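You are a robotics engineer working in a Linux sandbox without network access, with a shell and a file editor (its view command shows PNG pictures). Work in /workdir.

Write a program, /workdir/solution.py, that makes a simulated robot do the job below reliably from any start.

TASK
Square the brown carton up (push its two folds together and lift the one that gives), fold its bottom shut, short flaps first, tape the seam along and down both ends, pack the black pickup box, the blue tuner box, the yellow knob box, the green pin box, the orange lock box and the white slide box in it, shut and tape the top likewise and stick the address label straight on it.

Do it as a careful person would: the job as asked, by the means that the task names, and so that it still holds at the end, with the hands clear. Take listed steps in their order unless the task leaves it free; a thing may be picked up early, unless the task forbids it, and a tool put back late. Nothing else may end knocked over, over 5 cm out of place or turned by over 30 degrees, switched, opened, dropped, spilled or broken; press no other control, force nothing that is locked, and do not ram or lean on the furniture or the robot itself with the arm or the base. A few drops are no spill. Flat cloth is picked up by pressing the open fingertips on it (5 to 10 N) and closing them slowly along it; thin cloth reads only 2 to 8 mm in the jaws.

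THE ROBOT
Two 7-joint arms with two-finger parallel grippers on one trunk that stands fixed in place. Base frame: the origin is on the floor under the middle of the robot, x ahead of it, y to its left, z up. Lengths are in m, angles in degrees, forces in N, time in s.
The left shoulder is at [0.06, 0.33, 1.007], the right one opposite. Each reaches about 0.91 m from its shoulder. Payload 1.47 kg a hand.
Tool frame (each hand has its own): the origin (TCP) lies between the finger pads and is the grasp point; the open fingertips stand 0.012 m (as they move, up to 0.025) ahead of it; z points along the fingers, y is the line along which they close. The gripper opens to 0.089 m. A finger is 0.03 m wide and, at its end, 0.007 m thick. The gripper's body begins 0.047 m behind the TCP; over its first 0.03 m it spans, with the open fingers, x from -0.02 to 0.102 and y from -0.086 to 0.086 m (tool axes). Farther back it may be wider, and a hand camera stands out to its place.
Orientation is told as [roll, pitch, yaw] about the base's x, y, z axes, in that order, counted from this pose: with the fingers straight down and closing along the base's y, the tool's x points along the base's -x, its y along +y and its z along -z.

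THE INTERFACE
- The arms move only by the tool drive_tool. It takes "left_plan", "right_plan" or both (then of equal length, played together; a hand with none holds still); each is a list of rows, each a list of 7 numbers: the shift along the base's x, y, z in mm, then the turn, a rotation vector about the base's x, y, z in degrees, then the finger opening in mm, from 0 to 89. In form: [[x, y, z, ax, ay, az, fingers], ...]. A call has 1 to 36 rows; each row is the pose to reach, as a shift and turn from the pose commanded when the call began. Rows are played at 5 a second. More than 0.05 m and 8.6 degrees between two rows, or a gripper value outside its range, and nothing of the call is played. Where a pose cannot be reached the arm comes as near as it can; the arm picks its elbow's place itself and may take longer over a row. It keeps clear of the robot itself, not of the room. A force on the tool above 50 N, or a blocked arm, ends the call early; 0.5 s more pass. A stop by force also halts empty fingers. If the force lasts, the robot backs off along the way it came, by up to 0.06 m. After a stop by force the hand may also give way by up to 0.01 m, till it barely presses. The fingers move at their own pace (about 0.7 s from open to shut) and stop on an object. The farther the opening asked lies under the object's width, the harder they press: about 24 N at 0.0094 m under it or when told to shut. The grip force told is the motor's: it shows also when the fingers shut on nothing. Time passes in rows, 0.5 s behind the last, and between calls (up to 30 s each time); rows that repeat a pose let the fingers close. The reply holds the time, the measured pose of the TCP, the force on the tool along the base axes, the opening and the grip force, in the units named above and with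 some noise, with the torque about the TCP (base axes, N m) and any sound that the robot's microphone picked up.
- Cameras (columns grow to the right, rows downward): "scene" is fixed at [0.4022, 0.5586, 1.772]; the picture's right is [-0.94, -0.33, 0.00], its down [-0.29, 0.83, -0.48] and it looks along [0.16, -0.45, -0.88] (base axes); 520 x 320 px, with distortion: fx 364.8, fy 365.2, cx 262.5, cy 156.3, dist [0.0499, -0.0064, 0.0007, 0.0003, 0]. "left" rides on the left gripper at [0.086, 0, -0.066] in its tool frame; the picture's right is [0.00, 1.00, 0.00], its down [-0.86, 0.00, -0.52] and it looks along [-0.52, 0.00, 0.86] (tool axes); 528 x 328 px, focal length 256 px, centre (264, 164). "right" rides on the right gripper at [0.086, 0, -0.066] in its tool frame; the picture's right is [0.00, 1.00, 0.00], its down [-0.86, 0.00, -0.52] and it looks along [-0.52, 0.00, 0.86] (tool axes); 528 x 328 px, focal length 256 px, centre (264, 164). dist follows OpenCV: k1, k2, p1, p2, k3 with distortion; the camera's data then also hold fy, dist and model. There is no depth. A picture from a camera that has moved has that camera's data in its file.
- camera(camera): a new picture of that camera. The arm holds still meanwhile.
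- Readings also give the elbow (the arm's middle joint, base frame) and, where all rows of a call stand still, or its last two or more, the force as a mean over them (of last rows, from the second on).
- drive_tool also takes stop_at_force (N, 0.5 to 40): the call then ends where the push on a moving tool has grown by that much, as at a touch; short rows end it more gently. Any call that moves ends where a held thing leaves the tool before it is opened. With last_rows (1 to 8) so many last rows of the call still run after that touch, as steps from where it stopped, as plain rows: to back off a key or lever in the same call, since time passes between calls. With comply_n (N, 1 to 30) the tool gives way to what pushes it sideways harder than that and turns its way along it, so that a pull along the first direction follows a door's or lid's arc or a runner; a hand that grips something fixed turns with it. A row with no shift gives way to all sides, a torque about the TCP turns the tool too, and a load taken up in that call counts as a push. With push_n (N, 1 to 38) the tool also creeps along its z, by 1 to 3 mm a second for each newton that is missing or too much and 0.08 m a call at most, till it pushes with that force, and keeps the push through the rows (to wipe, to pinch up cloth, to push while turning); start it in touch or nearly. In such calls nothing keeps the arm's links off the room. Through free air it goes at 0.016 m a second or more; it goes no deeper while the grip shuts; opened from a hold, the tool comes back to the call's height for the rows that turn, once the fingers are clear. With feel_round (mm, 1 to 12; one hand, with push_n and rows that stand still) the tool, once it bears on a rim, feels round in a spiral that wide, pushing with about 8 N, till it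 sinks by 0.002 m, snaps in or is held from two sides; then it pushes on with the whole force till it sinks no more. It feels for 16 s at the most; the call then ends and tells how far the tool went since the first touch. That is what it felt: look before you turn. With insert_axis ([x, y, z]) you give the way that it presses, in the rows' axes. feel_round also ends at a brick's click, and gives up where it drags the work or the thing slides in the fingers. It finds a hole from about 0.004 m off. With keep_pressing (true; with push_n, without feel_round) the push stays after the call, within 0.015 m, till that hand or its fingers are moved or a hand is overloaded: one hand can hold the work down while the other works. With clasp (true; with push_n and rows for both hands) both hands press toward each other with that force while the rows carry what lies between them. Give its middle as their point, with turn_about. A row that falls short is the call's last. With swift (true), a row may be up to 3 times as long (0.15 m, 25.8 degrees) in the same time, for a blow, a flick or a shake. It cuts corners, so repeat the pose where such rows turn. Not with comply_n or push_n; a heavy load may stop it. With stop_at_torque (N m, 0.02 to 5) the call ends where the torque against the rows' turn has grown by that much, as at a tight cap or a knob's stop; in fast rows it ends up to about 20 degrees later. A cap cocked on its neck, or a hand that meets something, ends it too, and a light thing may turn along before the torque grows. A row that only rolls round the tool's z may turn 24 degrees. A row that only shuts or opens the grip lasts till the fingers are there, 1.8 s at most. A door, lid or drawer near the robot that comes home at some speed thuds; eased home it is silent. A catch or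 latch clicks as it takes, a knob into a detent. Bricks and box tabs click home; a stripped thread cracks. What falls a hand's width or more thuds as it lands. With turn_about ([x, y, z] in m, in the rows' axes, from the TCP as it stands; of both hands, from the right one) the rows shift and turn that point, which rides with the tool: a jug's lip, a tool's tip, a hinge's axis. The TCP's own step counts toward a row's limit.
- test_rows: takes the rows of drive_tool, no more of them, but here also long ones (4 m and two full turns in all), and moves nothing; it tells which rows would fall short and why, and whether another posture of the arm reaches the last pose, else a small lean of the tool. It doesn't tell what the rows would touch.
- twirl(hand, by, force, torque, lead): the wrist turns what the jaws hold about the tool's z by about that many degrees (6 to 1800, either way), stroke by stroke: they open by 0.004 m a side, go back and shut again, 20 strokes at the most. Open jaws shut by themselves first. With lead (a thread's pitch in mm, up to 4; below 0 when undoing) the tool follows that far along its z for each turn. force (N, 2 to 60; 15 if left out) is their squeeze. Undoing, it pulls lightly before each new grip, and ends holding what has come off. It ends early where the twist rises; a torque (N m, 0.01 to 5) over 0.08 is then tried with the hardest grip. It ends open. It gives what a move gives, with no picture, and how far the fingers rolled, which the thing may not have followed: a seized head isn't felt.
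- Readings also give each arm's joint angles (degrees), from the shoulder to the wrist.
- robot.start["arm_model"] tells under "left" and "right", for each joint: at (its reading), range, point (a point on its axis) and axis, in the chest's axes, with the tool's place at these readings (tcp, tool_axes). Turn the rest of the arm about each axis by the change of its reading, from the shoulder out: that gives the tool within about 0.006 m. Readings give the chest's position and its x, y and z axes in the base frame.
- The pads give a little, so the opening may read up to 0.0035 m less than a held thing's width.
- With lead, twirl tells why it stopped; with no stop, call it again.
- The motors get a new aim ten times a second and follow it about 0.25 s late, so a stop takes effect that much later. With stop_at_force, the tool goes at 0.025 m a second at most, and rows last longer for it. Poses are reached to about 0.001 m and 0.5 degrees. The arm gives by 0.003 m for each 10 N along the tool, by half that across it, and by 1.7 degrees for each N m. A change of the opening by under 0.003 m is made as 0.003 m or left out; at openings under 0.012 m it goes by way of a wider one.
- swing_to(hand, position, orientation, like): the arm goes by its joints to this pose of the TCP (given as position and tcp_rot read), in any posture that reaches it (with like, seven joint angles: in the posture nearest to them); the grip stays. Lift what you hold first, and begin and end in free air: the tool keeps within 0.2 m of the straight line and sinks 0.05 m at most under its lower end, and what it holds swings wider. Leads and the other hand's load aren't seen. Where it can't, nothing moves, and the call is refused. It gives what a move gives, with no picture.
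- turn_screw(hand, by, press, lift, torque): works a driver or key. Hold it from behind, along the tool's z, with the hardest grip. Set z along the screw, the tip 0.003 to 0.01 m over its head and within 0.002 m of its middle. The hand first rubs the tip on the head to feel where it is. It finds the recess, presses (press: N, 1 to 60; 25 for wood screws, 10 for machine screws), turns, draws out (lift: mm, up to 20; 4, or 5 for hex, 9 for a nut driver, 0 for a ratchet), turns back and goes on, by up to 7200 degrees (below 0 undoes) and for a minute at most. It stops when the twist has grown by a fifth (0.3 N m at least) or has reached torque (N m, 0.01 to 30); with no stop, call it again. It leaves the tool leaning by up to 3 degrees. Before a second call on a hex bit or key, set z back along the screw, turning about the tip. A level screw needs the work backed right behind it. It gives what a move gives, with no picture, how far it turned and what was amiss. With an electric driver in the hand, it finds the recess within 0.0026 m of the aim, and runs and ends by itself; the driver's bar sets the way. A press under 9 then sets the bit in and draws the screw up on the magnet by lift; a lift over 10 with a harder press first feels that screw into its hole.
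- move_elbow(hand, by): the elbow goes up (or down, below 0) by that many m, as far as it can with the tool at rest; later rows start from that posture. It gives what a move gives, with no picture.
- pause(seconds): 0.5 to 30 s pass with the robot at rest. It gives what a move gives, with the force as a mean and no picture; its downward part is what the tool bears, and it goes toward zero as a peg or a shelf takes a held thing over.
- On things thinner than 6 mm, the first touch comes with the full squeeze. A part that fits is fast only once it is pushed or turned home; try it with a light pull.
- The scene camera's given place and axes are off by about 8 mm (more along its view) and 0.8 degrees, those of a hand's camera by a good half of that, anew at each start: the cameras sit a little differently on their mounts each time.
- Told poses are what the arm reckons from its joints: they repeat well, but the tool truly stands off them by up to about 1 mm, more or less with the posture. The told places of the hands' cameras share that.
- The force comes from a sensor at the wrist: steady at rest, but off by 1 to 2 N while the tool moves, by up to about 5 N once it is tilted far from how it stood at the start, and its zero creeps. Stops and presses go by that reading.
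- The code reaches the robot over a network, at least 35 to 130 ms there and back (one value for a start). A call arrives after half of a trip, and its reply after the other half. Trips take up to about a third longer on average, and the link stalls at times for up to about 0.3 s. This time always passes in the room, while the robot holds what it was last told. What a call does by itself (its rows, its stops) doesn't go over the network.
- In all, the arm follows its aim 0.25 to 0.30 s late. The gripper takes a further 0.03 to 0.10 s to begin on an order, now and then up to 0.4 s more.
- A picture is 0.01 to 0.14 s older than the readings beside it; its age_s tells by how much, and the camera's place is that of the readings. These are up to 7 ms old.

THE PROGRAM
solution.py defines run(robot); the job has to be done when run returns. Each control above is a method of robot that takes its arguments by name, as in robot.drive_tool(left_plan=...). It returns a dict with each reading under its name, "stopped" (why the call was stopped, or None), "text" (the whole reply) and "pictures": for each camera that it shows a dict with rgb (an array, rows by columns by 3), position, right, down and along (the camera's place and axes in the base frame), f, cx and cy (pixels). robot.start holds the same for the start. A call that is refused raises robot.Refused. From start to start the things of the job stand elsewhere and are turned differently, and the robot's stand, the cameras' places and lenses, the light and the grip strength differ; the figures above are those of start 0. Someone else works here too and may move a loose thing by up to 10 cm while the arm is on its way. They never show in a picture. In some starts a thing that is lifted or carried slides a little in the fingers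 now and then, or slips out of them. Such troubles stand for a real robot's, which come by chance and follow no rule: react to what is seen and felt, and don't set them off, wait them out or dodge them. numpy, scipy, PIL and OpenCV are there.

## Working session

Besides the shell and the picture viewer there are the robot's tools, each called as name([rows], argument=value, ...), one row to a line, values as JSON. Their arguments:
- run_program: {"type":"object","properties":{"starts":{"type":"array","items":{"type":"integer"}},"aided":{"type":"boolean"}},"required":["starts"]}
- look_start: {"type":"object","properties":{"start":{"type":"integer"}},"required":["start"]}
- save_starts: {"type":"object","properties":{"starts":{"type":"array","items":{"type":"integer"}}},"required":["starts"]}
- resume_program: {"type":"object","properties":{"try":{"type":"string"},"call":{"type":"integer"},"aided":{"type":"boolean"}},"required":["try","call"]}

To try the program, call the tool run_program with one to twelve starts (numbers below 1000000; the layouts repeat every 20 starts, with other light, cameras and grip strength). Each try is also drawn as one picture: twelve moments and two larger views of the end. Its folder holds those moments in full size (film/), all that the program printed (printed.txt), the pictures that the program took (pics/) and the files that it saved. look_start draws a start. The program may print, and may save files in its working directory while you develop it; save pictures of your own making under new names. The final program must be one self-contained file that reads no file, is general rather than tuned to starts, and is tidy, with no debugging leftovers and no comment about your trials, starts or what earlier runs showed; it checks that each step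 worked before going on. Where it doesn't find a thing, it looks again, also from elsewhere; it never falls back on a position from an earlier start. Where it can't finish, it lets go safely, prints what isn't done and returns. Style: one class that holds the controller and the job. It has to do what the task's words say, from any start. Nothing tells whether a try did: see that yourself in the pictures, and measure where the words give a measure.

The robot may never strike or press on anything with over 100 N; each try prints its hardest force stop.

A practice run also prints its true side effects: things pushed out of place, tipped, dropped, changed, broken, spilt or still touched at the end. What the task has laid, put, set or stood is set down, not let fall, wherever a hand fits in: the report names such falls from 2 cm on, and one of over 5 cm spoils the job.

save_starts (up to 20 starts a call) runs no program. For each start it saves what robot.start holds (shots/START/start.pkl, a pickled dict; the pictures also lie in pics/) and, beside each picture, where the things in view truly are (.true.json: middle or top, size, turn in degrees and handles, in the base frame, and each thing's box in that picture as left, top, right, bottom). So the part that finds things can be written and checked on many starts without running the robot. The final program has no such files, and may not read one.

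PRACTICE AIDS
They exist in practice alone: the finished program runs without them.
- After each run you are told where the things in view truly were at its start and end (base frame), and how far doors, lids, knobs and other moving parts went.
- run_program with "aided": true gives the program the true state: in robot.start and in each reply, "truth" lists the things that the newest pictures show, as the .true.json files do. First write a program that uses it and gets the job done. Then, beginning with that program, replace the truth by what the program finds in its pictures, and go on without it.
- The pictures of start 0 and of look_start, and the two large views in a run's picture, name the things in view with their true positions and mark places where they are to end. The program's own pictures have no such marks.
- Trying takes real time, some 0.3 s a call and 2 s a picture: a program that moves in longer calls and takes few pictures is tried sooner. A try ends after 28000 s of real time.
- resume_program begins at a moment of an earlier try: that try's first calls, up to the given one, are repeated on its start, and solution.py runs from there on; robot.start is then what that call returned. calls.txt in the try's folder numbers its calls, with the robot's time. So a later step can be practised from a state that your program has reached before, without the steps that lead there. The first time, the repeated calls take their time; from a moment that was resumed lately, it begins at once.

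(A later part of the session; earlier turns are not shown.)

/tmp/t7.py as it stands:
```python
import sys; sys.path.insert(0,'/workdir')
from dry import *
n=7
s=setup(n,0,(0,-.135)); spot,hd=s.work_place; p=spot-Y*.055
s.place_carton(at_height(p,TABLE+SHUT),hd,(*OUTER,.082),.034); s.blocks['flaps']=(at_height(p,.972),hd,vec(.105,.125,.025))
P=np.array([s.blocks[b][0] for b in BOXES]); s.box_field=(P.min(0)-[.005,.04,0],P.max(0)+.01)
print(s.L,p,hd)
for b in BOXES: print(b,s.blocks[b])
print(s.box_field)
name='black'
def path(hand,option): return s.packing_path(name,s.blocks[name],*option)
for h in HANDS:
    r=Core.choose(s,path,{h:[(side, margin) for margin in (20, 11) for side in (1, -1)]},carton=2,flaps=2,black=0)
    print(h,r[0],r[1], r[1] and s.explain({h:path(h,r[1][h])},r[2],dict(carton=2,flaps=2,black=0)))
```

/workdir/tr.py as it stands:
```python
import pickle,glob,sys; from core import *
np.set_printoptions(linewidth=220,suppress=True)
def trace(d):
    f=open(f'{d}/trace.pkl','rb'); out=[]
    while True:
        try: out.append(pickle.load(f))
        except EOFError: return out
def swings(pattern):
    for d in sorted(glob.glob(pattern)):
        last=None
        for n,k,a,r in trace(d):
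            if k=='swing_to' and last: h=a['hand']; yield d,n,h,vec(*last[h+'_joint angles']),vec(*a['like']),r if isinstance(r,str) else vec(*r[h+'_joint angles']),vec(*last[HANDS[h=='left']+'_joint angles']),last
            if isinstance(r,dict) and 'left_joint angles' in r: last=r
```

```bash
cd /workdir && cat sight.py; cat shadow.py; cat mkres.py; cat lg.sh; cat full_shadow.py
```

```text
from core import *
from scipy.optimize import least_squares

CAMERAS = (*HANDS, 'scene')
BLURS = 5, 2.5, 1.2, 0.5
NO_SLABS = np.zeros((0, 3)), np.zeros((0, 3, 3)), np.zeros((0, 3))


def develop(data, camera, arms):
    """A picture as a pinhole camera would take it, with its edges, and a mask of what the arms leave clear."""
    rgb, f, centre = np.ascontiguousarray(data['rgb']), data['f'], vec(data['cx'], data['cy'])
    if 'dist' in data:
        given, wanted = (np.array([[f, 0, centre[0]], [0, fy, centre[1]], [0, 0, 1]]) for fy in (data['fy'], f))
        rgb = cv2.undistort(rgb, given, np.array(data['dist']), None, wanted)
    place, axes = vec(*data['position']), np.column_stack([data['right'], data['down'], data['along']])
    picture = dict(camera=camera, rgb=rgb, f=f, centre=centre - 0.5, told=(place, axes), place=place, axes=axes)
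    rays = sight_rays(picture, np.dstack(np.meshgrid(np.arange(rgb.shape[1]), np.arange(rgb.shape[0]))))
    clear = np.pad(np.ones(np.subtract(rgb.shape[:2], 12), bool), 6)
    for ball in arms:
        distance, radius = np.linalg.norm(ball[:3] - place), ball[3] + (0.02 if camera == 'scene' else 0.007)
        if distance > 2 * radius:
            clear &= rays @ (ball[:3] - place) < math.sqrt(distance ** 2 - radius ** 2)
    picture.update(clear=clear, edges=edge_fields(rgb, clear))
    return picture


def edge_fields(rgb, clear):
    """For each blur, how plainly an edge runs through each pixel, as a complex number of twice its normal's angle."""
    red, green, blue = cv2.split(np.log(cv2.GaussianBlur(np.float32(rgb), (0, 0), 0.7) + 12))
    slopes = [cv2.Sobel(plane, -1, 1, 0, scale=1 / 8) + 1j * cv2.Sobel(plane, -1, 0, 1, scale=1 / 8)
              for plane in ((red + green + blue) / 3, 1.5 * (red - green), blue - green)]
    around = cv2.GaussianBlur(sum(abs(slope) ** 2 for slope in slopes), (0, 0), 2)
    field = sum(slope ** 2 for slope in slopes) / (around + 0.008 ** 2) * clear
    field = np.float32(np.dstack([field.real, field.imag]))
    return {blur: cv2.GaussianBlur(field, (0, 0), blur) * math.hypot(0.8, blur) / 2 for blur in BLURS}


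def sight_rays(picture, pixels):
    flat = (pixels - picture['centre']) / picture['f']
    return unit(np.concatenate([flat, np.ones_like(flat[..., :1])], -1)) @ picture['axes'].T


def project(picture, points):
    local = (points - picture['place']) @ picture['axes']
    return picture['centre'] + picture['f'] * local[..., :2] / np.maximum(local[..., 2:], 0.01)


def mount(picture, error):
    """Corrects the camera's told place and axes by a shift and a turn in its own axes."""
    place, axes = picture['told']
    picture.update(place=place + axes @ error[:3], axes=axes @ Rotation.from_rotvec(error[3:]).as_matrix())


def crossing(a, b, pixels_a, pixels_b):
    """Where the pixels' rays from two pictures come nearest, and by how many pixels they miss each other."""
    ray_a, ray_b, base = sight_rays(a, pixels_a), sight_rays(b, pixels_b), b['place'] - a['place']
    normal = np.cross(ray_a, ray_b)
    far_a, far_b = ((np.cross(base, ray) * normal).sum(1) / (normal ** 2).sum(1) for ray in (ray_b, ray_a))
    points = (a['place'] + far_a[:, None] * ray_a + b['place'] + far_b[:, None] * ray_b) / 2
    return points, unit(normal) @ base / np.hypot(far_a / a['f'], far_b / b['f'])


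def mount_errors(pictures):
    """How each camera sits on its mount: such that rays to the same speck meet, those to the table's on the table."""
    sift, specks, pairs = cv2.SIFT_create(contrastThreshold=0.008, enable_precise_upscale=True), [], []
    for picture in pictures:
        keys, looks = sift.detectAndCompute(cv2.cvtColor(picture['rgb'], cv2.COLOR_RGB2GRAY), np.uint8(picture['clear']))
        specks.append((np.array([key.pt for key in keys]), np.sqrt(looks / looks.sum(1, keepdims=True))))
    for i, j in zip(*np.triu_indices(len(pictures), 1)):
        likeness = specks[i][1] @ specks[j][1].T
        second, best = np.sqrt(np.maximum(2 - 2 * np.partition(likeness, -2)[:, -2:], 0)).T
        found = best < 0.8 * second
        pairs.append((pictures[i], pictures[j], specks[i][0][found], specks[j][0][likeness.argmax(1)[found]]))
    wooden = np.concatenate([sample(cv2.blur(coloured(a, 'wood'), (11, 11)), np.vstack([pixels, (0, 0)])[None])[0, :-1] > 0.9 for a, _, pixels, _ in pairs])
    spread = np.repeat([0.004, 0.007] * 2 + [0.008, 0.012], 3)

    def crossings(errors):
        for picture in pictures:
            mount(picture, (errors * spread).reshape(3, 6)[CAMERAS.index(picture['camera'])])
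        return (np.concatenate(parts) for parts in zip(*(crossing(*pair) for pair in pairs)))

    def misfit(errors):
        points, miss = crossings(errors)
        return np.concatenate([miss[good] / 0.5, (points[on_table, 2] - TABLE) / 0.002, 0.5 * errors])

    errors = np.zeros(18)
    for most, flat in ((10, 0), (3, 0), (1.5, 0.005), (1.2, 0.004)):
        points, miss = crossings(errors)
        good = (abs(miss) < most) & (abs(points[:, 2] - TABLE) < 0.3)
        on_table = good & wooden & (abs(points[:, 2] - TABLE) < flat)
        errors = least_squares(misfit, errors, loss='soft_l1', ftol=1e-4).x
    return dict(zip(CAMERAS, (errors * spread).reshape(3, 6)))


def sample(image, pixels):
    """The image's values at pixels given as n x m x 2."""
    return cv2.remap(image, np.float32(pixels), None, cv2.INTER_LINEAR)


def slab_edges(halves, spacing):
    """Points along the edges of slabs: for each its slab, and in that slab's axes its place and its piece of edge."""
    found = []
    for slab, half in enumerate(halves):
        for axis, length in enumerate(half):
            count = round(2 * length / spacing)
            for corner in CORNERS[CORNERS[:, axis] > 0] * half:
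                piece = np.eye(3)[axis] * 2 * length / max(count, 1)
                found += [(slab, corner - (k + 0.5) * piece, piece) for k in range(count)]
    return [np.array(part) for part in zip(*found)]


def hidden(picture, points, slabs):
    """Which of the points lie behind one of the slabs."""
    centres, axes, halves = slabs
    eye = np.einsum('si,sij->sj', picture['place'] - centres, axes)[:, None]
    ways = (points - picture['place']) @ axes + 1e-9
    cuts = [(side * np.maximum(halves[:, None] - 0.0004, 0) - eye) / ways for side in (-1, 1)]
    enter, leave = np.minimum(*cuts).max(2), np.maximum(*cuts).min(2)
    return ((enter < leave) & (enter < 0.998) & (leave > 0)).any(0)


def in_view(picture, points, slabs):
    """Which of the points (n x m x 3) the picture shows, clear of the arms and the slabs."""
    clear = sample(np.uint8(picture['clear']), project(picture, points)) > 0
    return clear & ~hidden(picture, points.reshape(-1, 3), slabs).reshape(clear.shape)


def edge_match(model, edges, pictures, states, blur, others):
    """For each state, how much of the pictures' edges lies along the model's, as a share of what the first state shows."""
    centres, axes, halves = model(states)
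    slab, places, pieces = edges
    points, steps = (np.concatenate([part[slab == k] @ axes[:, k].transpose(0, 2, 1) for k in range(len(halves))], 1)
                     for part in (places, pieces))
    points += centres[:, slab]
    slabs = [np.concatenate(pair) for pair in zip((centres[0], axes[0], halves), others)]
    total, length = np.zeros(len(states)), 50
    for picture in pictures:
        seen = ~hidden(picture, points[0], slabs)
        if seen.any():
            pixels = project(picture, points[:, seen])
            run = (project(picture, points[:, seen] + steps[:, seen]) - pixels) @ [1, 1j]
            field = sample(picture['edges'][blur], pixels) @ [1, -1j]
            total -= (field * run ** 2 / (abs(run) + 1e-6)).real.sum(1)
            length += abs(run[0]) @ sample(np.uint8(picture['clear']), pixels[:1])[0]
    return total / length


# The carton: half sizes between the middles of its walls and outside, and heights from the middle of its walls.
HALF_LENGTH, HALF_WIDTH, CARD = 0.1072, 0.0717, 0.0035
OUTER = vec(0.109, 0.0735)
SHORT_HINGE, LONG_HINGE, FLAP, SHUT = 0.042, 0.046, 0.070, 0.0475
OPEN = LONG_HINGE + FLAP
STATE = dict(place=slice(0, 2), heading=2, shear=3, short=slice(4, 6), long=slice(6, 8), lying=8, taped=9)
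CORNERS = np.array([(x, y, z) for x in (-1, 1) for y in (-1, 1) for z in (-1, 1)])


def carton_slabs(states):
    """The carton as slabs (centres, axes, half sizes): four walls, four loose flaps and the four at its other end.

    A state holds x, y, heading, the angle between its walls, the loose flaps' angles (left, right, front, back),
    whether it lies and whether the other end is taped. The loose flaps are on top or, if it lies, toward the robot."""
    lying, taped = states[0, 8:]
    shear, along, across = states[:, 3:4], level(states[:, 2]), level(states[:, 2] + 90)
    back, out = (Z + 0 * along, -across) if lying else (across, Z + 0 * along)
    side = cosd(shear) * along + sind(shear) * back
    height = CARD + (HALF_WIDTH - CARD / 2) * sind(shear) if lying else np.full_like(shear, SHUT if taped else OPEN)
    middle = np.hstack([states[:, :2], TABLE + height])
    walls, loose, others = [], [], []
    for k in range(4):
        sign, short = k % 2 * 2 - 1, k < 2
        length, toward = (side, along) if short else (along, side)
        normal = sign * np.cross(length, out) * (1 if short else -1)
        reach, half = (HALF_LENGTH, HALF_WIDTH) if short else (HALF_WIDTH, HALF_LENGTH)
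        centre, hinge = middle + sign * (reach - CARD / 2) * toward + CARD / 2 * normal, SHORT_HINGE if short else LONG_HINGE
        walls.append((centre, np.stack([length, out, normal], -1), (half - CARD / 2, hinge, CARD / 2)))
        for slabs, end, fold in ((loose, out, states[:, 4 + k, None]), (others, -out, 90 * taped)):
            flap = cosd(fold) * end - sind(fold) * normal
            slabs.append((centre + hinge * end + FLAP / 2 * flap, np.stack([length, flap, np.cross(length, flap)], -1),
                          (half - CARD, FLAP / 2, CARD / 2)))
    centres, axes, halves = zip(*walls, *loose, *others)
    return np.stack(centres, 1), np.stack(axes, 1), np.array(halves)


def fit(model, pictures, guess, spread, others=NO_SLABS, edges=None, draws=1, leads=4):
    """How well the model's edges match at best within about spread of the guess, and in which state.

    The first four numbers of a state are searched together, the rest one by one."""
    halves, random, body = model(guess[None])[2], np.random.default_rng(0), np.arange(len(guess)) < 4
    edges = edges or slab_edges(halves, halves.max() / 7)
    near = np.where(body, spread / draws ** (1 / 3), spread)

    def ranked(state, reach, count, blur):
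        states = state + reach * np.vstack([0 * state, random.uniform(-1, 1, (count, len(state)))])
        match = np.concatenate([edge_match(model, edges, pictures, np.vstack([state, part]), blur, others)[1:]
                                for part in np.array_split(states, 1 + count // 1000)])
        match -= 0.004 * (((states - guess) / (spread + 1e-9)) ** 2).sum(1)
        return states[np.argsort(-match)]

    def refined(state, rounds):
        for blur, share, single in rounds:
            for reach in np.diag(spread)[~body & (spread > 0)]:
                state = ranked(state, single * reach, 30, blur)[0]
            state = ranked(state, share * near * body, 200, blur)[0]
        return state

    states, found = ranked(guess, spread * body, 1500 * draws, BLURS[0]), []
    while len(found) < leads and len(states):
        found.append(refined(states[0], [(BLURS[0], 0.3, 1), (BLURS[1], 0.15, 1), (BLURS[2], 0.08, 0.3)]))
        states = states[(abs(states - states[0]) > 0.4 * near + 1e-9).any(1)]
    state = max(found, key=lambda state: edge_match(model, edges, pictures, state[None], BLURS[2], others)[0])
    state = refined(state, [(BLURS[2], 0.06, 1), (BLURS[3], 0.03, 0.1), (BLURS[3], 0.012, 0.04)])
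    return edge_match(model, edges, pictures, state[None], BLURS[2], others)[0], state


WOOD = vec(170, 135, 95)


def wood_colour(pictures):
    """The colour of the bench in a camera's pictures, which tells its cast and the light."""
    grid = np.dstack(np.meshgrid(np.linspace(0.35, 0.8, 60), np.linspace(-0.65, 0.4, 120), TABLE))
    colours = np.vstack([np.float32(sample(picture['rgb'], pixels)[sample(np.uint8(picture['clear']), pixels) > 0])
                         for picture in pictures for pixels in [project(picture, grid)]])
    red, green, blue = colours.T
    return np.median(colours[(red > 1.15 * green) & (red < 1.7 * green) & (green > 1.25 * blue) & (green < 2.3 * blue) & (red > 70)], 0)


# Ranges of hue, saturation and value, once the light's cast is taken out. Glossy black may shine grey.
COLOURS = {'black': [((0, 0, 0), (360, 1, 0.13)), ((0, 0, 0), (360, 0.4, 0.33)), ((0, 0, 0), (360, 0.16, 0.55))],
           'blue': [((195, 0.2, 0.1), (245, 1, 9))], 'yellow': [((40, 0.42, 0.25), (60, 1, 9))],
           'green': [((95, 0.18, 0.1), (175, 1, 9))], 'orange': [((10, 0.5, 0.25), (27, 1, 9))],
           'white': [((0, 0, 0.45), (360, 0.22, 9))], 'red': [((0, 0.35, 0.15), (10, 1, 9)), ((340, 0.35, 0.15), (360, 1, 9))],
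           'wood': [((24, 0.25, 0.2), (42, 0.65, 9))]}


def coloured(picture, colour):
    hsv = cv2.cvtColor(np.float32(cv2.GaussianBlur(picture['rgb'], (0, 0), 0.6) / picture['wood'] * WOOD / 255), cv2.COLOR_RGB2HSV)
    return np.float32(np.any([((hsv >= low) & (hsv <= high)).all(2) for low, high in COLOURS[colour]], 0))


def colour_share(pictures, colour, points, others):
    """For points (n x m x 3), the share of the pictures that show them in which they have that colour."""
    seen = np.array([in_view(picture, points, others) for picture in pictures])
    votes = np.array([sample(coloured(picture, colour), project(picture, points)) for picture in pictures])
    return np.float32((seen * votes).sum(0) / (seen.sum(0) + 0.3))


def colour_spots(pictures, colour, ground, half, middle, reach, others):
    """The likeliest places of a level patch of that colour and those half sizes, within reach of a point at its height."""
    step = 0.004
    grid = middle + np.dstack(np.meshgrid(*(np.arange(-size, size, step) for size in reach), 0))
    patch, around = (colour_share(pictures, name, grid, others) for name in (colour, ground))
    too_large = cv2.morphologyEx(cv2.medianBlur(patch, 5), cv2.MORPH_OPEN, np.ones((25, 25)))
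    window, best, spots = step * np.dstack(np.meshgrid(*[np.arange(-20, 21)] * 2, 0)), 0, []
    for heading in range(0, 180, 15):
        outside = (abs(window @ turn(Z, heading)) - half)[..., :2].max(2)
        inner, ring = (part / part.sum() for part in (outside < 0, (outside > 0.004) & (outside < 0.024)))
        own, beside = (cv2.filter2D(share, -1, kernel, borderType=cv2.BORDER_CONSTANT)
                       for share, kernel in ((patch - too_large, inner - ring), (around + too_large, ring)))
        best = np.maximum(best, own * (0.3 + beside))
    while len(spots) < 4 and best.max() > max(0.1, 0.5 * spots[0][0] if spots else 0):
        k = np.unravel_index(best.argmax(), best.shape)
        spots.append((best[k], grid[k]))
        best[np.linalg.norm(grid - grid[k], axis=2) < 1.5 * half.max()] = 0
    return spots


def rigid_slabs(centres, halves, states):
    """Slabs of a level thing; a state holds its x, y, heading and z."""
    axes = np.stack([level(states[:, 2]), level(states[:, 2] + 90), np.tile(Z, (len(states), 1))], -1)
    return states[:, None, [0, 1, 3]] + np.array(centres) @ axes.transpose(0, 2, 1), axes[:, None].repeat(len(halves), 1), np.array(halves)
"""Dev harness: runs the job on its own vision, logs it against the truth (if aided) and dumps the pictures."""
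import sys,pickle,time,traceback,builtins; sys.path.insert(0,'/workdir')
from job import *
from dev import Dev,BOXNAMES
import eyes
np.set_printoptions(linewidth=200,suppress=True)
class Tap:
    def __init__(s,robot): s.r=robot; s.start=robot.start; s.Refused=robot.Refused; s.n=0; s.raw=[]; s.trace=open('trace.pkl','wb')
    def __getattr__(s,k):
        def f(**a):
            s.n+=1
            try: r=getattr(s.r,k)(**a)
            except s.Refused as e: pickle.dump((s.n,k,a,str(e)),s.trace); raise
            pickle.dump((s.n,k,a,{q:v for q,v in r.items() if q not in('pictures','truth')}),s.trace); s.trace.flush()
            if k=='camera': s.raw.append(r)
            return r
        return f
class Shadow(Dev,Job):
    quiet=False; dump=0; known={}
    def insist(s,what,step):
        names=[w for w,_ in s.steps()]; s.k=names.index(what,getattr(s,'k',-1)+1) if what in names else 99
        s.say('STEP',s.k,what); pickle.dump((s.robot.n,{k:v for k,v in s.__dict__.items() if k not in('robot','reply','lastP','lastpics','infos')}),open(f'snap{s.k:02}.pkl','wb'))
        if s.k<99 and s.k>=getattr(s,'last_step',99): raise KeyboardInterrupt
        ok=Job.insist(s,what,step)
        if not ok: s.gave_up=what
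        return ok
    def recover(s): s.mishaps=getattr(s,'mishaps',0)+1; s.say('RECOVER'); Job.recover(s)
    def refind_gun(s):
        r=Job.refind_gun(s); return s.report('regun',s.lastpics,r,s.true(s.lastpics,'red tape gun'),360)
    def carton_is_there(s):
        ok=Job.carton_is_there(s); P=s.lastpics; t,res=s.true_carton(P,s.state); s.keep('there',P,true=t)
        s.say('BAD'*(not ok),f'd{s.dump} there',ok,np.round(s.scores,2),'' if t is None else f'true off {((t-s.state)[:8]*[1000,1000,1,1,1,1,1,1]).round().astype(int)}'); return ok
    def say(s,*a): print(f"#{s.robot.n} t={s.reply['clock']:.0f}",*a,flush=True)
    def pictures(s,*cams):
        arms=np.vstack([s.body(h)[0] for h in HANDS]); s.robot.raw=[]; P=Job.pictures(s,*cams)
        for p,r in zip(P,s.robot.raw):
            d=r['pictures'][p['camera']]; p['truth']={t['name']:t for t in r.get('truth',[])}
            p['raw']=dict({k:v for k,v in d.items() if k!='rgb'},camera=p['camera'],arms=arms,truth=p['truth'],png=cv2.imencode('.png',d['rgb'])[1])
        s.lastpics=P; return P
    def truth_of(s,P):
        T={}
        for p in P: T.update(p['truth'])
        s.known={**s.known,**T}; return T
    def keep(s,kind,P,**info):
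        if getattr(s,'lastP',None) is not P: s.dump+=1; s.lastP=P; s.infos=[]
        s.infos.append(dict(kind=kind,blocks=dict(s.blocks),panels=getattr(s,'panels',None),state=getattr(s,'state',None),**info))
        pickle.dump(dict(clock=s.reply['clock'],infos=s.infos,cameras=s.cameras,pictures=[p['raw'] for p in P]),open(f'look{s.dump:03}.pkl','wb'))
    def report(s,what,P,r,t,period,**info):
        s.keep(what.split()[0],P,true=t,found=r,**info)
        err='NONE' if r is None else '' if t is None else f"err {(1000*(r[0]-t[0])).round(1)} {wrap(r[1]-t[1],period):.1f}"
        bad=r is None or (t is not None and (np.linalg.norm(r[0]-t[0])>.005 or abs(wrap(r[1]-t[1],period))>4))
        s.say('BAD'*int(bad),f'd{s.dump}',what,np.round(s.scores,2),err,'' if r is None else f'at {r[0][:2].round(3)} {r[1]:.0f}'); return r
    def true(s,P,name,turned=0):
        t=s.truth_of(P).get(name)
        if t and t.get('tilt',0)>4: s.say('TILTED',name,t['tilt'])
        return t and (vec(*t['centre']),t['yaw']+turned)
    def find_label(s,P,*a): return s.report('label',P,Job.find_label(s,P,*a),s.true(P,'address label',90),180,args=a)
    def find_gun(s,P,*a): return s.report('gun',P,Job.find_gun(s,P,*a),s.true(P,'red tape gun'),360,args=a)
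    def find_box(s,n,P,*a): return s.report('box '+n,P,Job.find_box(s,n,P,*a),s.true(P,BOXNAMES[n]),180,name=n,args=a)
    def box_is_at(s,n,P,block,slack):
        ok=Job.box_is_at(s,n,P,block,slack); s.report(f'is_at {n} {ok}'+' BAD'*(not ok),P,block,s.true(P,BOXNAMES[n]),180,name=n,args=(block,slack)); return ok
    def find_gun_seat(s):
        r=Job.find_gun_seat(s); P=s.lastpics; t=s.truth_of(P).get('red tape gun'); p,R,_=s.measured('right'); s.keep('seat',P,true=t,pose=s.measured('right'))
        if r is not None: at,ax=gun_seats(r[None])
        s.say('BAD'*(r is None),f'd{s.dump} seat',np.round(s.scores,2),r is not None and (r*[1000,1000,1000,1]).round(1),'w',s.width('right'),t and r is not None and f"err {(1000*(-ax[0].T@at[0]-R.T@(vec(*t['centre'])-p))).round(1)}"); return r
    def true_carton(s,P,st):
        r=[s.true_carton1(P,st,k) for k in (0,1)]; return min(r,key=lambda r:r[1]+(abs(wrap(r[0][2]-st[2]))>90)*99 if r[0] is not None else 0)
    def true_carton1(s,P,st,turned):
        T=s.truth_of(P); swap=st[9]; end='top' if swap else 'bottom'; other='bottom' if swap else 'top'
        W=['left','right','back','front'] if swap else ['left','right','front','back']
        if turned: W=[W[1],W[0],W[3],W[2]]
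        names=[f'brown carton {w} wall'.replace(' front wall','') for w in W]+[f'brown carton {w} {e} flap' for e in (end,other) for w in W]
        seen=[k for k,n in enumerate(names) if n in T]; st=st.copy()
        if len(seen)<2: return None,0
        for k in range(4):
            if names[4+k] in T: st[4+k]=T[names[4+k]]['now']
        for w,f in (('left',1),('right',1),('back',-1)):
            if f'brown carton {w} wall' in T:
                a=T[f'brown carton {w} wall']['now']; a=a if f>0 else 180-a; st[3]=180-a if swap else a
        r=least_squares(lambda v:(carton_slabs(vec(*v,*st[3:])[None])[0][0][seen]-[T[names[k]]['centre'] for k in seen]).ravel(),st[:3],x_scale=[.01,.01,1]); st[:3]=r.x
        return st,1000*abs(r.fun).max()
    def find_carton(s,P,guesses,reach):
        r=Job.find_carton(s,P,guesses,reach); t,res=s.true_carton(P,guesses[-1] if r is None else r); k=vec(1000,1000,1,1,1,1,1,1,1,1)
        s.keep('carton',P,true=t,found=r,args=(guesses,reach))
        bad=r is None or res>8 or (t is not None and (abs(r-t)*k>[4,4,2,4,12,12,12,12,1,1]).any())
        s.say('BAD'*int(bad),f'd{s.dump} carton',np.round(s.scores,2),'NONE' if r is None else (r*k).round().astype(int),'' if t is None else f"err {((r-t)*k)[:8].round().astype(int) if r is not None else (t*k).round()}",f'resid {res:.0f}'*int(res>4)); return r
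def main(robot,cls=Shadow,job=lambda s:s.run()):
    out=sys.stdout; sys.stdout=open('log.txt','w',buffering=1); s=cls(Tap(robot)); t=time.time()
    try: job(s); end='gave up at '+s.gave_up if hasattr(s,'gave_up') else 'finished'
    except KeyboardInterrupt: end='paused'
    except Exception as e: traceback.print_exc(file=sys.stdout); end=f'FAILED {e!r}'
    s.say(end); sys.stdout=out; print(end,f"mishaps {getattr(s,'mishaps',0)} call {s.robot.n} t={s.reply['clock']:.0f} real {time.time()-t:.0f} cpu {time.process_time():.0f}")

def resume(robot,snap,last=99,cls=Shadow):
    def job(s):
        n,d=pickle.load(open(snap,'rb')); k=d['k']; [d.pop(x,0) for x in ('last_step','gave_up','mishaps')]; s.__dict__.update(d); s.k=k-1; s.robot.n+=n; s.last_step=last; s.run(k)
    main(robot,cls,job)
"""python mkres.py RUNDIR STEP [LAST]: writes a solution.py that resumes at that step; prints the call."""
import sys,pickle,glob; sys.path.insert(0,'/workdir')
d=glob.glob(f'/workdir/runs/{sys.argv[1]}*')[0]; f=f'{d}/snap{int(sys.argv[2]):02}.pkl'
open('/workdir/solution.py','w').write(f"import sys; sys.path.insert(0,'/workdir')\nimport shadow\ndef run(robot): shadow.resume(robot,{f!r},{(sys.argv[3:]+[99])[0]})\n")
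print(d[9:],'call',pickle.load(open(f,'rb'))[0])
#!/bin/bash
# lg.sh RUNGLOB : the trouble lines of the logs
for d in runs/$1*; do echo "== ${d#runs/}"; grep -a 'BAD\|Could not\|refused\|lacks\|stop:\|TILTED\|!!\|NOT \|FAILED\|Error\|posture asked\|text:' $d/log.txt | grep -av 'stops so far[^,]*, the hardest at [0-9]* N.\]' | grep -av "text: \['heard: snap'\]" | cut -c1-${W:-190} | head -${N:-9}; done
import sys; sys.path.insert(0,'/workdir')
import shadow
def run(robot): shadow.main(robot)
```

```bash
cd /workdir && cat t7.py; head -40 runs/090_start41/log.txt | cut -c1-220
```

```text
from tr import *
T=trace(sys.argv[1]); a,b=int(sys.argv[2]),int(sys.argv[3]); k0=T[0][0]
for n,k,A,r in T:
    if a<=n<=b and k!='camera' and not isinstance(r,str):
        hs=[h for h in HANDS if h+'_plan' in A or A.get('hand')==h or h in sys.argv[4:]] or HANDS
        print(n,k[:2],r['clock'],*[f"{h[0]} {np.round(A[h+'_plan'][-1][:3]).astype(int) if h+'_plan' in A else ''} p{np.round(1000*vec(*r[h+'_position'])).astype(int)} r{np.round(r[h+'_tcp_rot']).astype(int)} F{vec(*r[h+'_ft_force'])} w{1000*r[h+'_grip_width']:.1f}/{r[h+'_grip_force']:.0f}" for h in hs],*[l[:60] for l in r['text'].split('\n') if l.startswith(('heard','stopped'))])
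#0 t=0 STEP 0 find the things
   survey_pictures: [0, 0] cost 1.4 L 0.8 R 0.6 gap 58
   survey_pictures: [0, 0] cost 1.0 L 0.6 R 0.3 gap 95
   survey_pictures: [0, 0] cost 1.5 L 0.5 R 0.9 gap 233
   survey_pictures: [0, 0] cost 0.8 L 0.4 R 0.5 gap 520
   survey_pictures: [0, 0] cost 0.9 L 0.2 R 0.7 gap 520
#61 t=70  d1 label [1.01 0.77] err [-0.7  2.4 -0.4] 0.7 at [ 0.769 -0.059] 1
#61 t=70  d1 gun [0.83] err [1.1 2.5 0. ] 0.2 at [ 0.66  -0.492] 0
#61 t=70  d1 carton [0.61 1.  ] [ 626 -238  -56    3    2    3    6   -2    1    0] err [ 1  0 -1  1  2  0  6 -2] 
#61 t=70  d1 box black [0.54 0.62] err [-1.8  2.4  0. ] 1.0 at [0.665 0.251] 5
#61 t=70  d1 box blue [0.66 0.69] err [-1.6  2.8  0. ] -0.0 at [0.562 0.255] -54
#61 t=70  d1 box yellow [0.93 0.64] err [-1.1  0.5  0. ] -0.1 at [0.509 0.009] -25
#61 t=70  d1 box green [0.72 0.57] err [-2.4  1.6  0. ] 0.2 at [0.477 0.239] 81
#61 t=70  d1 box orange [0.55 0.58] err [-0.5  1.8  0. ] 0.1 at [0.63  0.017] -90
#61 t=70  d1 box white [1.03 0.65] err [-1.5  1.5  0. ] 0.4 at [0.592 0.113] -1
#61 t=70 STEP 1 square the carton up
   look: [(25, 50, 90), (0, 50, -90)] cost 0.9 L 0.4 R 0.4 gap 259
#69 t=101  d2 carton [0.58 1.  ] [ 623 -236  -56    4    0    2    1    1    1    0] err [-2  2 -1  2  0  0  1  1] 
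   room 8 2.1 [-30.  30.   0.] 0.009
   slide: [1] cost 0.4 L 0.0 R 0.4 gap 92
#77 t=113  d3 there True [ 0.44  2.07  0.05  0.8  -1.08] true off [ 2 -2  1 -2  0  0 -1 -1]
   look: [(25, 50, 90), (25, 50, 180)] cost 0.9 L 0.4 R 0.5 gap 241
#93 t=132  d4 carton [0.57 1.  ] [ 601 -211  -56    3    0    3    0    0    1    0] err [0 2 0 1 0 0 0 0] 
   square_up: [(-0.01, 0.0), (-0.01, 0.0)] cost 2.1 L 0.6 R 1.5 gap 128
#109 t=153  d5 there True [ 0.51 -0.07 -3.11  0.06 -0.83] true off [ 0 -2  0 -1  0  0  0  0]
   square squeeze 22 push 33 -> 31 shrink 3.9
   look: [(25, 50, -90), (25, 50, -90)] cost 1.0 L 0.5 R 0.5 gap 251
#127 t=188  d6 carton [0.58 1.   0.24 0.58] [ 594 -197  -56   36    1   -4   -2    3    1    0] err [ 1  3  0  1  1 -4 -2  3] 
#127 t=188 STEP 2 stand it up
   stand_up: [(-0.045, 40.0, 1.0)] cost 1.1 L 1.0 R 0.1 gap 66
#138 t=203  d7 there True [ 0.47 -4.01 -1.91 -0.38  0.06] true off [-1 -3  0 -1 -1  4  2 -3]
   stand_up: [(0.05, 30.0, 1.0)] cost 0.8 L 0.0 R 0.5 gap 29
   look: [(25, 50, -90), (25, 50, 90)] cost 0.9 L 0.5 R 0.4 gap 166
#166 t=254  d8 carton [0.49 1.   0.28 0.49] [ 562 -196  -60   94    2   -2    1   -4    0    0] err [-1  3  0  0  2 -2  0 -2] 
#166 t=254 STEP 3 fold the short bottom flaps
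   fold_short_flaps: [(21, 0, -1), (0, 0, 1)] cost 1.7 L 1.1 R 0.6 gap 64
#177 t=270  d9 there True [ 0.59 -0.34  0.09  0.76 -0.06] true off [ 1 -3  0  0 -2  2  0  2]
   look: [(25, 50, -90), (25, 50, 90)] cost 0.9 L 0.5 R 0.4 gap 165
#190 t=297  d10 carton [0.53 1.  ] [ 557 -188  -60   87   78  102    2   -5    0    0] err [-1  1  0  0 -1  3  1 -3] 
#190 t=297 STEP 4 fold the long bottom flaps
```

```bash
cd /workdir && for s in 34 40 41 44 47 49 51 53; do echo == $s; grep -a -A3 'STEP [0-9]* fold the short' runs/090_start$s/log.txt | grep -a 'carton\|there' | cut -c1-170; done
```

```text
== 34
#239 t=355  d14 there True [ 0.42 -2.17  1.85 -1.1   0.68] true off [-2  1  0  0  0  0 -1 -2]
#872 t=1320  d76 there True [ 0.52  0.23 -1.85  0.02 -0.24] true off [ 0  1  0  0  0 -2  0  0]
== 40
#202 t=300  d11 there True [ 0.38 -1.32  1.37  0.42 -0.28] true off [ 0  0  0 -1  1  1  0  2]
#692 t=1079  d55 there True [ 0.48 -0.74  0.33 -0.18 -0.4 ] true off [ 0  1  0  0  1 -2  0 -2]
== 41
#177 t=270  d9 there True [ 0.59 -0.34  0.09  0.76 -0.06] true off [ 1 -3  0  0 -2  2  0  2]
== 44
== 47
#181 t=284  d10 there True [ 0.46 -0.94  0.24  0.39 -0.47] true off [ 0 -1  0 -1  0  2  0  2]
#613 t=994  d48 there True [ 0.48 -0.85 -0.35 -0.   -0.27] true off [0 0 0 0 1 0 1 2]
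== 49
#177 t=277  d9 there True [ 0.47 -3.38  0.86  0.26 -0.52] true off [-2  2  0  1 -1 -1  1 -1]
#712 t=1114  d63 there True [ 0.46  0.82 -1.47  0.89 -3.09] true off [ 0  0  0 -1  1 -4 -1 -2]
== 51
#170 t=269  d9 there True [ 0.45 -1.46  1.65  0.67  0.86] true off [-2  0  0  0 -1  1  1  1]
== 53
#174 t=259  d9 there True [ 0.41 -0.51 -0.16  0.4   0.3 ] true off [ 0  1  0  0 -1  2  0  3]
```

```bash
cd /workdir && for s in 34 40 41 47 49 51 53; do echo == $s; grep -a -A5 'STEP [0-9]* fold the short' runs/090_start$s/log.txt | grep -a ' carton \|fold_short' | cut -c1-150; grep -a -B1 'STEP 3 ' runs/090_start$s/log.txt | head -1 | cut -c1-150; done; python t7.py runs/090_start41 177 183
```

```text
== 34
   fold_short_flaps: [(21, 0, 1), (21, 0, 1)] cost 1.2 L 0.4 R 0.7 gap 48
   fold_short_flaps: [(21, 0, 1), (21, 0, 1)] cost 1.1 L 0.6 R 0.4 gap 48
#225 t=336  d13 carton [0.45 1.   0.3  0.45] [ 450 -246  -72   93    0    0    2    1    0    0] err [ 2 -1  0  0  0  0  1  2] 
== 40
   fold_short_flaps: [(30, 0, 1), (21, 0, 1)] cost 0.9 L 0.5 R 0.4 gap 64
#215 t=328  d12 carton [0.5 1. ] [523 -98 -64  91  85  88   1  -4   0   0] err [-1  0  0  1 -2  0  1 -3] 
   fold_short_flaps: [(21, 0, 1), (21, 0, 1)] cost 1.0 L 0.4 R 0.4 gap 48
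#704 t=1106  d56 carton [0.61 1.  ] [ 522 -148  -63   90   88   90  -47  -44    0    1] err [-1  1  0  0  3  2  0 -1] 
#193 t=289  d10 carton [0.43 1.   0.2  0.43] [523 -99 -64  95  -1  -1   1  -4   0   0] err [-1  0  0  1 -1 -1  0 -2] 
== 41
   fold_short_flaps: [(21, 0, -1), (0, 0, 1)] cost 1.7 L 1.1 R 0.6 gap 64
#190 t=297  d10 carton [0.53 1.  ] [ 557 -188  -60   87   78  102    2   -5    0    0] err [-1  1  0  0 -1  3  1 -3] 
#166 t=254  d8 carton [0.49 1.   0.28 0.49] [ 562 -196  -60   94    2   -2    1   -4    0    0] err [-1  3  0  0  2 -2  0 -2] 
== 47
   fold_short_flaps: [(21, 0, 1), (21, 0, 1)] cost 0.9 L 0.4 R 0.4 gap 48
#193 t=310  d11 carton [0.54 1.  ] [ 449 -195  -73   90   86   88    1   -4    0    0] err [ 0  0  0  0  0  0  1 -3] 
   fold_short_flaps: [(21, 0, 1), (21, 0, 1)] cost 1.1 L 0.6 R 0.4 gap 48
#627 t=1025  d49 carton [0.61 1.  ] [ 447 -248  -72   90   89   90  -46  -44    0    1] err [ 0  1  1  0  4  2  0 -1] 
#172 t=273  d9 carton [0.48 1.   0.26 0.48] [ 448 -196  -72   94    0   -2    0   -3    0    0] err [ 0  1  0  1  0 -2  0 -2] 
== 49
   fold_short_flaps: [(30, 0, 1), (0, 12, 1)] cost 1.7 L 0.7 R 0.7 gap 28
#192 t=308  d10 carton [0.48 1.  ] [ 599 -198  -56   92   86   90    2   -1    0    0] err [ 2 -2  0  0 -1  2  1  0] 
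   fold_short_flaps: [(30, 0, 1), (0, 0, 1)] cost 1.7 L 0.6 R 0.6 gap 27
#726 t=1142  d64 carton [0.52 1.  ] [ 594 -253  -57   87   85   87  -45  -44    0    1] err [ 1 -2  0  0 -1  2  0  0] 
#164 t=259  d8 carton [0.46 1.   0.3  0.46] [ 598 -197  -57   93    1    1    0    0    0    0] err [ 2 -2  0 -1  1  1 -1  1] 
== 51
   fold_short_flaps: [(30, 0, 1), (0, 0, 1)] cost 1.6 L 0.5 R 0.6 gap 27
#185 t=300  d10 carton [0.48 1.  ] [ 559 -292  -59   87   79   99    0   -2    0    0] err [ 2  0  0 -1 -1  2 -1 -1] 
#159 t=256  d8 carton [0.47 1.   0.31 0.47] [ 562 -297  -59   92    1   -1    0   -2    0    0] err [ 2  0  0  0  1 -1 -1 -1] 
== 53
   fold_short_flaps: [(21, 0, 1), (21, 0, 1)] cost 1.3 L 0.5 R 0.6 gap 48
#189 t=289  d10 carton [0.55 1.  ] [ 490 -248  -68   90   87   89    1   -3    0    0] err [ 0  0  0  0  0  1  0 -2] 
#160 t=241  d8 carton [0.46 1.   0.3  0.46] [ 490 -247  -67   92    1   -2    1   -4    0    0] err [ 0 -1  0  0  1 -2  0 -3] 
178 dr 273.7 l [  31  -54 -121] p[ 522 -125 1010] r[  0 -20 -60] F[ 1.1 -0.7  3.4] w0.0/14 r [ -30   52 -122] p[ 599 -256 1012] r[  0   0 120] F[-2.   4.4  5.3] w0.0/14
179 pa 284.3 l  p[ 521 -125 1010] r[  0 -20 -60] F[ 0.7 -0.8  2.5] w0.0/14 r  p[ 599 -257 1012] r[  0   0 120] F[-1.3  4.2  4.3] w0.0/14
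180 dr 286.7 l [ 0  1 46] p[ 520 -124 1054] r[  0 -20 -60] F[-0.2  0.4 -0.6] w0.0/16 r [ 1 -1 51] p[ 601 -262 1060] r[  0   0 120] F[0.  0.1 0. ] w0.0/17
181 dr 287.8 l [ 0  0 80] p[ 521 -123 1134] r[  0 -20 -60] F[-0.3  0.5 -0.6] w0.0/16 r [ 0  0 80] p[ 601 -262 1140] r[  0   0 120] F[0.  0.2 0.4] w0.0/17
182 sw 289.3 l  p[ 530  -53 1149] r[  23  -15 -102] F[ 0.   0.5 -0.5] w0.0/16
183 sw 291.6 l  p[ 457  -51 1200] r[  43   18 -146] F[-0.4  0.5 -0.8] w0.0/16
```

```bash
cd /workdir && cat vd.py; cat dev.py | head -60; cat dry.py
```

```text
import pickle,glob,cv2,numpy as np
from mont import mont
def load(f):
    d=pickle.load(open(f,'rb'))
    for p in d['pictures']: p['rgb']=cv2.imdecode(p['png'],1)
    return d
def bgr(p): return np.ascontiguousarray(p['rgb'][:,:,::-1])
import os,sight
from sight import *
def cal(run):
    f=f'{run}/cal.pkl'
    if not os.path.exists(f): 
        P=[develop(p,p['camera'],p['arms']) for p in load(f'{run}/look001.pkl')['pictures']]
        for p in P: p['wood']=wood_colour([q for q in P if q['camera']==p['camera']])
        E=mount_errors(P)
        pickle.dump({c:(E[c],wood_colour([p for p in P if p['camera']==c])) for c in E},open(f,'wb'))
    return pickle.load(open(f,'rb'))
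def look(f):
    d=load(f); E=cal(os.path.dirname(f)); P=[develop(p,p['camera'],p['arms']) for p in d['pictures']]
    for p,q in zip(P,d['pictures']): mount(p,E[p['camera']][0]); p['wood']=E[p['camera']][1]; p['truth']=q.get('truth')
    return P,d['infos']
def overlay(p,slabs,scale=2,crop=True,edges=None,im=None):
    c,a,h=slabs; c,a=c[0],a[0]; k,pl,pc=edges or slab_edges(h,.004); pts=c[k]+np.einsum('mij,mj->mi',a[k],pl); seen=in_view(p,pts[None],(c,a,h))[0]
    im=cv2.resize(np.uint8(255*(bgr(p)/255)**.7) if im is None else im,None,fx=scale,fy=scale,interpolation=cv2.INTER_CUBIC); u=(project(p,pts)+.5)*scale-.5
    for x,y in u[seen].round().astype(int): im[y,x]=(255,255,0)
    if crop:
        x0,y0=np.clip(u.min(0)-20,0,None).astype(int); x1,y1=np.clip(u.max(0)+20,30,None).astype(int); im=im[y0:y1,x0:x1]
    return im if im.size else np.zeros((8,8,3),np.uint8)
def dump(f):
    """Pictures and infos of a shadow dump, and an Eyes in the state it had."""
    from job import Job
    d=load(f); s=Job.__new__(Job); s.cameras=d['cameras']
    P=s.corrected([develop(p,p['camera'],p['arms']) for p in d['pictures']])
    for p,q in zip(P,d['pictures']): p['truth']=q['truth']
    return P,d['infos'],s
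def restore(s,i):
    s.blocks=dict(i['blocks']); s.panels=i['panels']; s.state=i['state']; s.fallen=set(); return s
def crop(p,point,r=.06,size=120,mask=None):
    u=project(p,point); k=p['f']*r/np.linalg.norm(point-p['place']); M=np.float32([[size/2/k,0,size/2-u[0]*size/2/k],[0,size/2/k,size/2-u[1]*size/2/k]])
    im=bgr(p).copy()
    if mask is not None: im[mask>0]=(255,0,255)
    im[~p['clear']]//=2
    return cv2.warpAffine(im,M,(size,size),flags=cv2.INTER_CUBIC)
from core import *
class Dev:
    def shot(s,*cams):
        T={}
        for c in cams or ('scene',):
            r=s.robot.camera(camera=c); T.update({t['name']:t for t in r.get('truth',[])})
        s.truth=T; return T
    def tell(s,tag='',*cams):
        T=s.shot(*cams); c=T.get('brown carton',{}); short=lambda n:''.join(w[0] for w in n.split()[2:])
        print(f"<{tag}> carton {c.get('centre')} yaw {c.get('yaw')} tilt {c.get('tilt')} |",' '.join(f"{short(n)}={t['now']:.0f}" for n,t in T.items() if 'now' in t)); return T
    def brief(s,tag='',hands=HANDS):
        r=s.reply
        print(f"[{tag}] t={r['clock']}",*[f"{h[0]}: p={r[h+'_position']} F={r[h+'_ft_force']} w={r[h+'_grip_width']}" for h in hands],*[l for l in r['text'].split('\n') if not l.startswith(('left_','right_','chest','clock')) and 'allow a turn' not in l])
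    def explain(s,paths,start,touched=()):
        out=[]
        for h,p in paths.items():
            poses=[p[0]]+[between(a,b,k) for a,b in zip(p,p[1:]) for k in (.5,1)]
            run,short=follow(h,start[h][None],poses); run=run[:,0]
            shapes=np.array([s.body(h,r[None],p[2])[0] for r,p in zip(run,poses)])
            gaps={n:block_gap(shapes[:2*touched.get(n,99),4:],b) for n,b in s.blocks.items() if touched.get(n,99)}; gaps['table']=(shapes[:,8:-2,2]-shapes[:,8:-2,3]).min(-1)-TABLE
            column=np.array([(*(SHOULDER[o]-Z*d),0.055) for o in HANDS for d in (0,.1,.2)]); gaps['column']=ball_gap(shapes[:,10:],column)-0.02
            n=min(gaps,key=lambda n:gaps[n].min()); st=strain(h,run); k=st.argmax()
            out.append(f"{h[0]}: strain {st[k]:.1f}@{k/2}/{len(p)} q={run[k].round().astype(int).tolist()} short {1000*short[0]:.0f} {n} {1000*gaps[n].min():.0f}@{gaps[n].argmin()/2}")
        return ' | '.join(out)
    def gap(s):
        a,b=s.body('left')[0],s.body('right')[0]; d=np.linalg.norm(a[:,None,:3]-b[None,:,:3],axis=-1)-a[:,None,3]-b[None,:,3]
        i,j=np.unravel_index(d.argmin(),d.shape); return f"q {s.joints('left').round().tolist()} {s.joints('right').round().tolist()} gap {1000*d.min():.0f} balls {i},{j}"
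    def play(s,*a,**k):
        try: return Core.play(s,*a,**k)
        except RuntimeError as e: print('   !!',e,s.gap()); raise
        finally:
            odd=[l for l in s.reply['text'].split('\n') if l and not l.startswith(('left_','right_','chest','clock','heard: rip','stops so far')) and 'allow a turn' not in l and 'as much as was asked' not in l]
            if odd: print('   text:',odd)
    loud=7; quiet=False
    def choose(s,path,options,**touched):
        import inspect
        r=Core.choose(s,path,options,**touched)
        who=[f.function for f in inspect.stack(0)[1:7] if f.function not in('enter','choose','approach')][0]
        if inspect.stack(0)[1].function!='enter' and inspect.stack(0)[2].function!='enter': return r
        if not s.quiet or r[0]>s.loud: print(f"   {who}: {r[1] and [tuple(np.round(v,3).tolist()) if np.ndim(v) else v for v in r[1].values()]} cost {r[0]:.1f} {getattr(s,'note','')}")
        if r[0]>s.loud and r[2]: print('      ',s.explain({h:path(h,o) for h,o in r[1].items()},r[2],touched))
        return r
import json,glob
def layout(n):
    T={}
    for f in sorted(glob.glob(f'/workdir/shots/{n}/**/*.true.json',recursive=True)):
        d=json.load(open(f)); d=d if isinstance(d,list) else d.get('things',d)
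        T.update({t['name']:t for t in d})
    return T

import pickle
from scipy.optimize import least_squares
from eyes import *
BOXNAMES={'black':'black pickup box','blue':'blue tuner box','yellow':'yellow knob box','green':'green pin box','orange':'orange lock box','white':'white slide box'}
class Aided:
    """Truth in place of vision; dumps pictures with truth."""
    dump=0; known={}
    def pictures(s,*cams):
        arms=np.vstack([s.body(h)[0] for h in HANDS]); out=[]
        for c in cams:
"""Offline dry run of the whole job on all layouts: python dry.py [verbose layouts]"""
import sys,time,io,contextlib,inspect,traceback; sys.path.insert(0,'/workdir')
from job import *
from dev import Dev,layout,BOXNAMES
from fake import Fake
from multiprocessing import Pool
import pickle,os; G=pickle.load(open('/workdir/guns.pkl','rb')); UNTIL=os.environ.get('UNTIL')
class D(Dev,Job):
    quiet=True; loud=6; fast=True
    def travel(s,goals):
        if not s.fast: return Job.travel(s,goals)
        for h,q in goals.items(): s.swing(h,q)
        return True
    def hold(s,h,o,*a): s.grip(h,o); s.busy[h]=-1
    def press(s,*a): return 0
    def prise(s,move): move([(2,0)]); return .001
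    def pictures(s,*c): return []
    def survey_pictures(s): return []
    def calibrate(s,P): return P
    def look(s,*a,**k): s.travel({h:s.home(h) for h in HANDS if h not in s.busy}); return []
    def find_label(s,P,*a): return vec(*s.T['address label']['centre']),0,LABEL_HALF
    def find_gun(s,P,*a):
        g=G.get(s.n,(-120,-460,3)); return at_height(s.label+vec(g[0],g[1],0)/1000,.879),g[2]
    def refind_gun(s): return s.gun
    def find_box(s,n,P,*a):
        t=s.T[BOXNAMES[n]]; return s.blocks.get(n) or (vec(*t['centre']),t['yaw'],vec(*t['size'])/2)
    def box_is_at(s,*a): return True
    def carton_is_there(s): return True
    def still_held(s): return True
    def find_gun_seat(s): return np.zeros(4)
    def take_label(s,h,p): s.go(h,p); return 0
    def watch_boxes(s,P): pass
    def find_carton(s,P,guesses,reach):
        if 'carton' in s.blocks: return s.state
        t=s.T['brown carton']; return vec(*(vec(*t['centre'])+.07*level(t['yaw']))[:2],t['yaw'],2,0,0,0,0,1,0)
    def insist(s,what,step):
        if what==UNTIL: raise RuntimeError('')
        step(); return True
    def choose(s,*a,**k):
        r=Dev.choose(s,*a,**k); s.last=r[0]; return r
    def enter(s,*a,**k):
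        try: return Job.enter(s,*a,**k)
        finally: s.costs.append(([f.function for f in inspect.stack(0)[1:3] if f.function!='approach'][0],s.last))
def one(n):
    out=io.StringIO()
    with contextlib.redirect_stdout(out):
        s=D(Fake()); s.costs=[]; s.T=layout(n); s.n=n
        try: s.run()
        except RuntimeError as e: print('   FAIL'*bool(str(e)),e)
    return n,s.costs,'\n'.join(l for l in out.getvalue().split('\n') if ' roll ' not in l[:12])
if __name__=='__main__':
    verbose=[int(v) for v in sys.argv[1:]]
    with Pool() as p: R=p.map(one,verbose or range(20),1)
    for n,c,o in R: print(f'{n:2}',' '.join(f"{k.replace('fold_','').replace('bend_','')[:3]}{i}={v:.0f}" for i,(k,v) in enumerate(c) if v>4.5),*[w for w in ('lacks','!!','FAIL') if w in o])
    for n,c,o in R*bool(verbose): print(n,o)
```

```bash
cd /workdir && sed -n 41,60p runs/090_start41/log.txt | cut -c1-200; python t7.py runs/090_start41 200 206; grep -a -A6 'STEP 4 ' runs/090_start51/log.txt | cut -c1-160;  python t7.py runs/090_start51 195 202
```

```text
   bend_long_flaps: [(-0.03, 30.0, 1.0), (-0.03, 35.0, 1.0)] cost 0.8 L 0.3 R 0.2 gap 33
#197 t=306  d11 there True [ 0.46  1.03  0.96 -0.64  0.37] true off [ 1 -1  0  0  1 -3 -1  3]
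   !! a move ended early (stopped in row 19 (right hand): the force on the tool passed its limit at 54 N (the readings are from after the stop); the commanded pose is now the measured one) q [5.0, 25.
   text: ['stops so far: 1, the hardest at 54 N', 'stopped in row 19 (right hand): the force on the tool passed its limit at 54 N (the readings are from after the stop); the commanded pose is now the 
Could not fold the long bottom flaps: a move ended early (stopped in row 19 (right hand): the force on the tool passed its limit at 54 N (the readings are from after the stop); the commanded pose is n
#198 t=312 RECOVER
   text: ['stops so far: 1, the hardest at 54 N']
   text: ['stops so far: 1, the hardest at 54 N']
   look: [(25, 50, -90), (25, 50, 90)] cost 0.8 L 0.5 R 0.3 gap 168
   text: ['stops so far: 1, the hardest at 54 N']
#207 t=321 BAD d12 carton [ 0.33 14.    0.19  0.33] [ 602 -118  -46   86   66   97   -4   14    0    0] err [  1  -1   2  -3 -12  -2 -11  10] resid 25
   bend_long_flaps: [(-0.03, 30.0, 1.0), (-0.03, 35.0, 1.0)] cost 0.9 L 0.3 R 0.3 gap 33
   text: ['stops so far: 1, the hardest at 54 N']
#214 t=333 BAD d13 there False [ 0.2  -1.    0.7   0.39  3.43] true off [ -1   2   1   3  12   2  11 -10]
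Could not fold the long bottom flaps: the carton is not where it was
#214 t=333 RECOVER
   text: ['stops so far: 1, the hardest at 54 N']
   text: ['stops so far: 1, the hardest at 54 N']
   look: [(25, 50, -90), (25, 50, 90)] cost 0.7 L 0.5 R 0.2 gap 164
   text: ['stops so far: 1, the hardest at 54 N']
200 dr 315.7 r [-15  -8  94] p[ 478 -200 1166] r[-36   0 119] F[ 0.   0.3 -0.4] w0.0/16
201 sw 317.0 l  p[ 511  -98 1183] r[  34   14 -148] F[ 0.2  0.6 -0.7] w0.0/17
202 sw 318.2 l  p[ 451  -43 1199] r[  42   18 -146] F[-0.1  0.9 -0.8] w0.0/17
203 sw 319.5 r  p[ 393 -259 1200] r[-43  17 116] F[0.  0.3 0.2] w0.0/16
204 dr 320.9 l [0 0 0] p[ 451  -44 1199] r[  42   17 -146] F[-0.3  0.8 -0.8] w0.0/17 r [0 0 0] p[ 393 -259 1200] r[-42  18 116] F[-0.2  0.1 -0.3] w0.0/16
#185 t=300 STEP 4 fold the long bottom flaps
   bend_long_flaps: [(-0.03, 40.0, 1.0), (-0.03, 35.0, 1.0)] cost 1.2 L 0.7 R 0.3 gap 35
#196 t=313  d11 there True [ 0.47 -0.75  0.08 -0.64 -0.15] true off [-2  0  0  1  1 -2  1  1]
   look: [(25, 50, -90), (25, 50, 180)] cost 0.9 L 0.5 R 0.4 gap 159
#210 t=335  d12 carton [0.56 1.  ] [ 561 -291  -60   87   86   99   44   50    0    0] err [ 2  0  0 -1 -2  1 -4  4] 
#210 t=335 STEP 5 tape the bottom from one end
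   look: [(25, 50, 90)] cost 0.3 L 0.0 R 0.3 gap 270
197 dr 318.7 l [ -62  -37 -103] p[ 569 -232 1040] r[  41    0 -149] F[2.9 1.1 5.3] w0.0/24 r [  57   35 -102] p[ 510 -289 1039] r[-36   0 121] F[-0.6 -1.2  6.5] w0.0/23
198 pa 322.3 l  p[ 569 -232 1040] r[  41    0 -149] F[2.4 0.9 4.7] w0.0/23 r  p[ 510 -289 1038] r[-36   0 121] F[-0.2 -1.   5.8] w0.0/23
199 dr 324.3 l [19 11 37] p[ 585 -222 1072] r[  40    0 -149] F[-0.5 -0.6  0.1] w0.0/22 r [-17 -10  34] p[ 492 -297 1067] r[-35   0 121] F[0.6 2.1 0.9] w0.0/23
200 dr 325.3 l [ 0  0 70] p[ 585 -222 1141] r[  40    0 -149] F[ 0.   0.1 -0.4] w0.0/22 r [ 0  0 70] p[ 492 -297 1137] r[-35   0 121] F[0.7 1.5 0.2] w0.0/23
201 sw 326.6 l  p[ 553 -187 1260] r[  40    0 -149] F[-0.4 -0.4 -0.5] w0.0/22
202 sw 328.0 l  p[ 487 -206 1232] r[  39   14 -152] F[0. 0. 0.] w0.0/22
```

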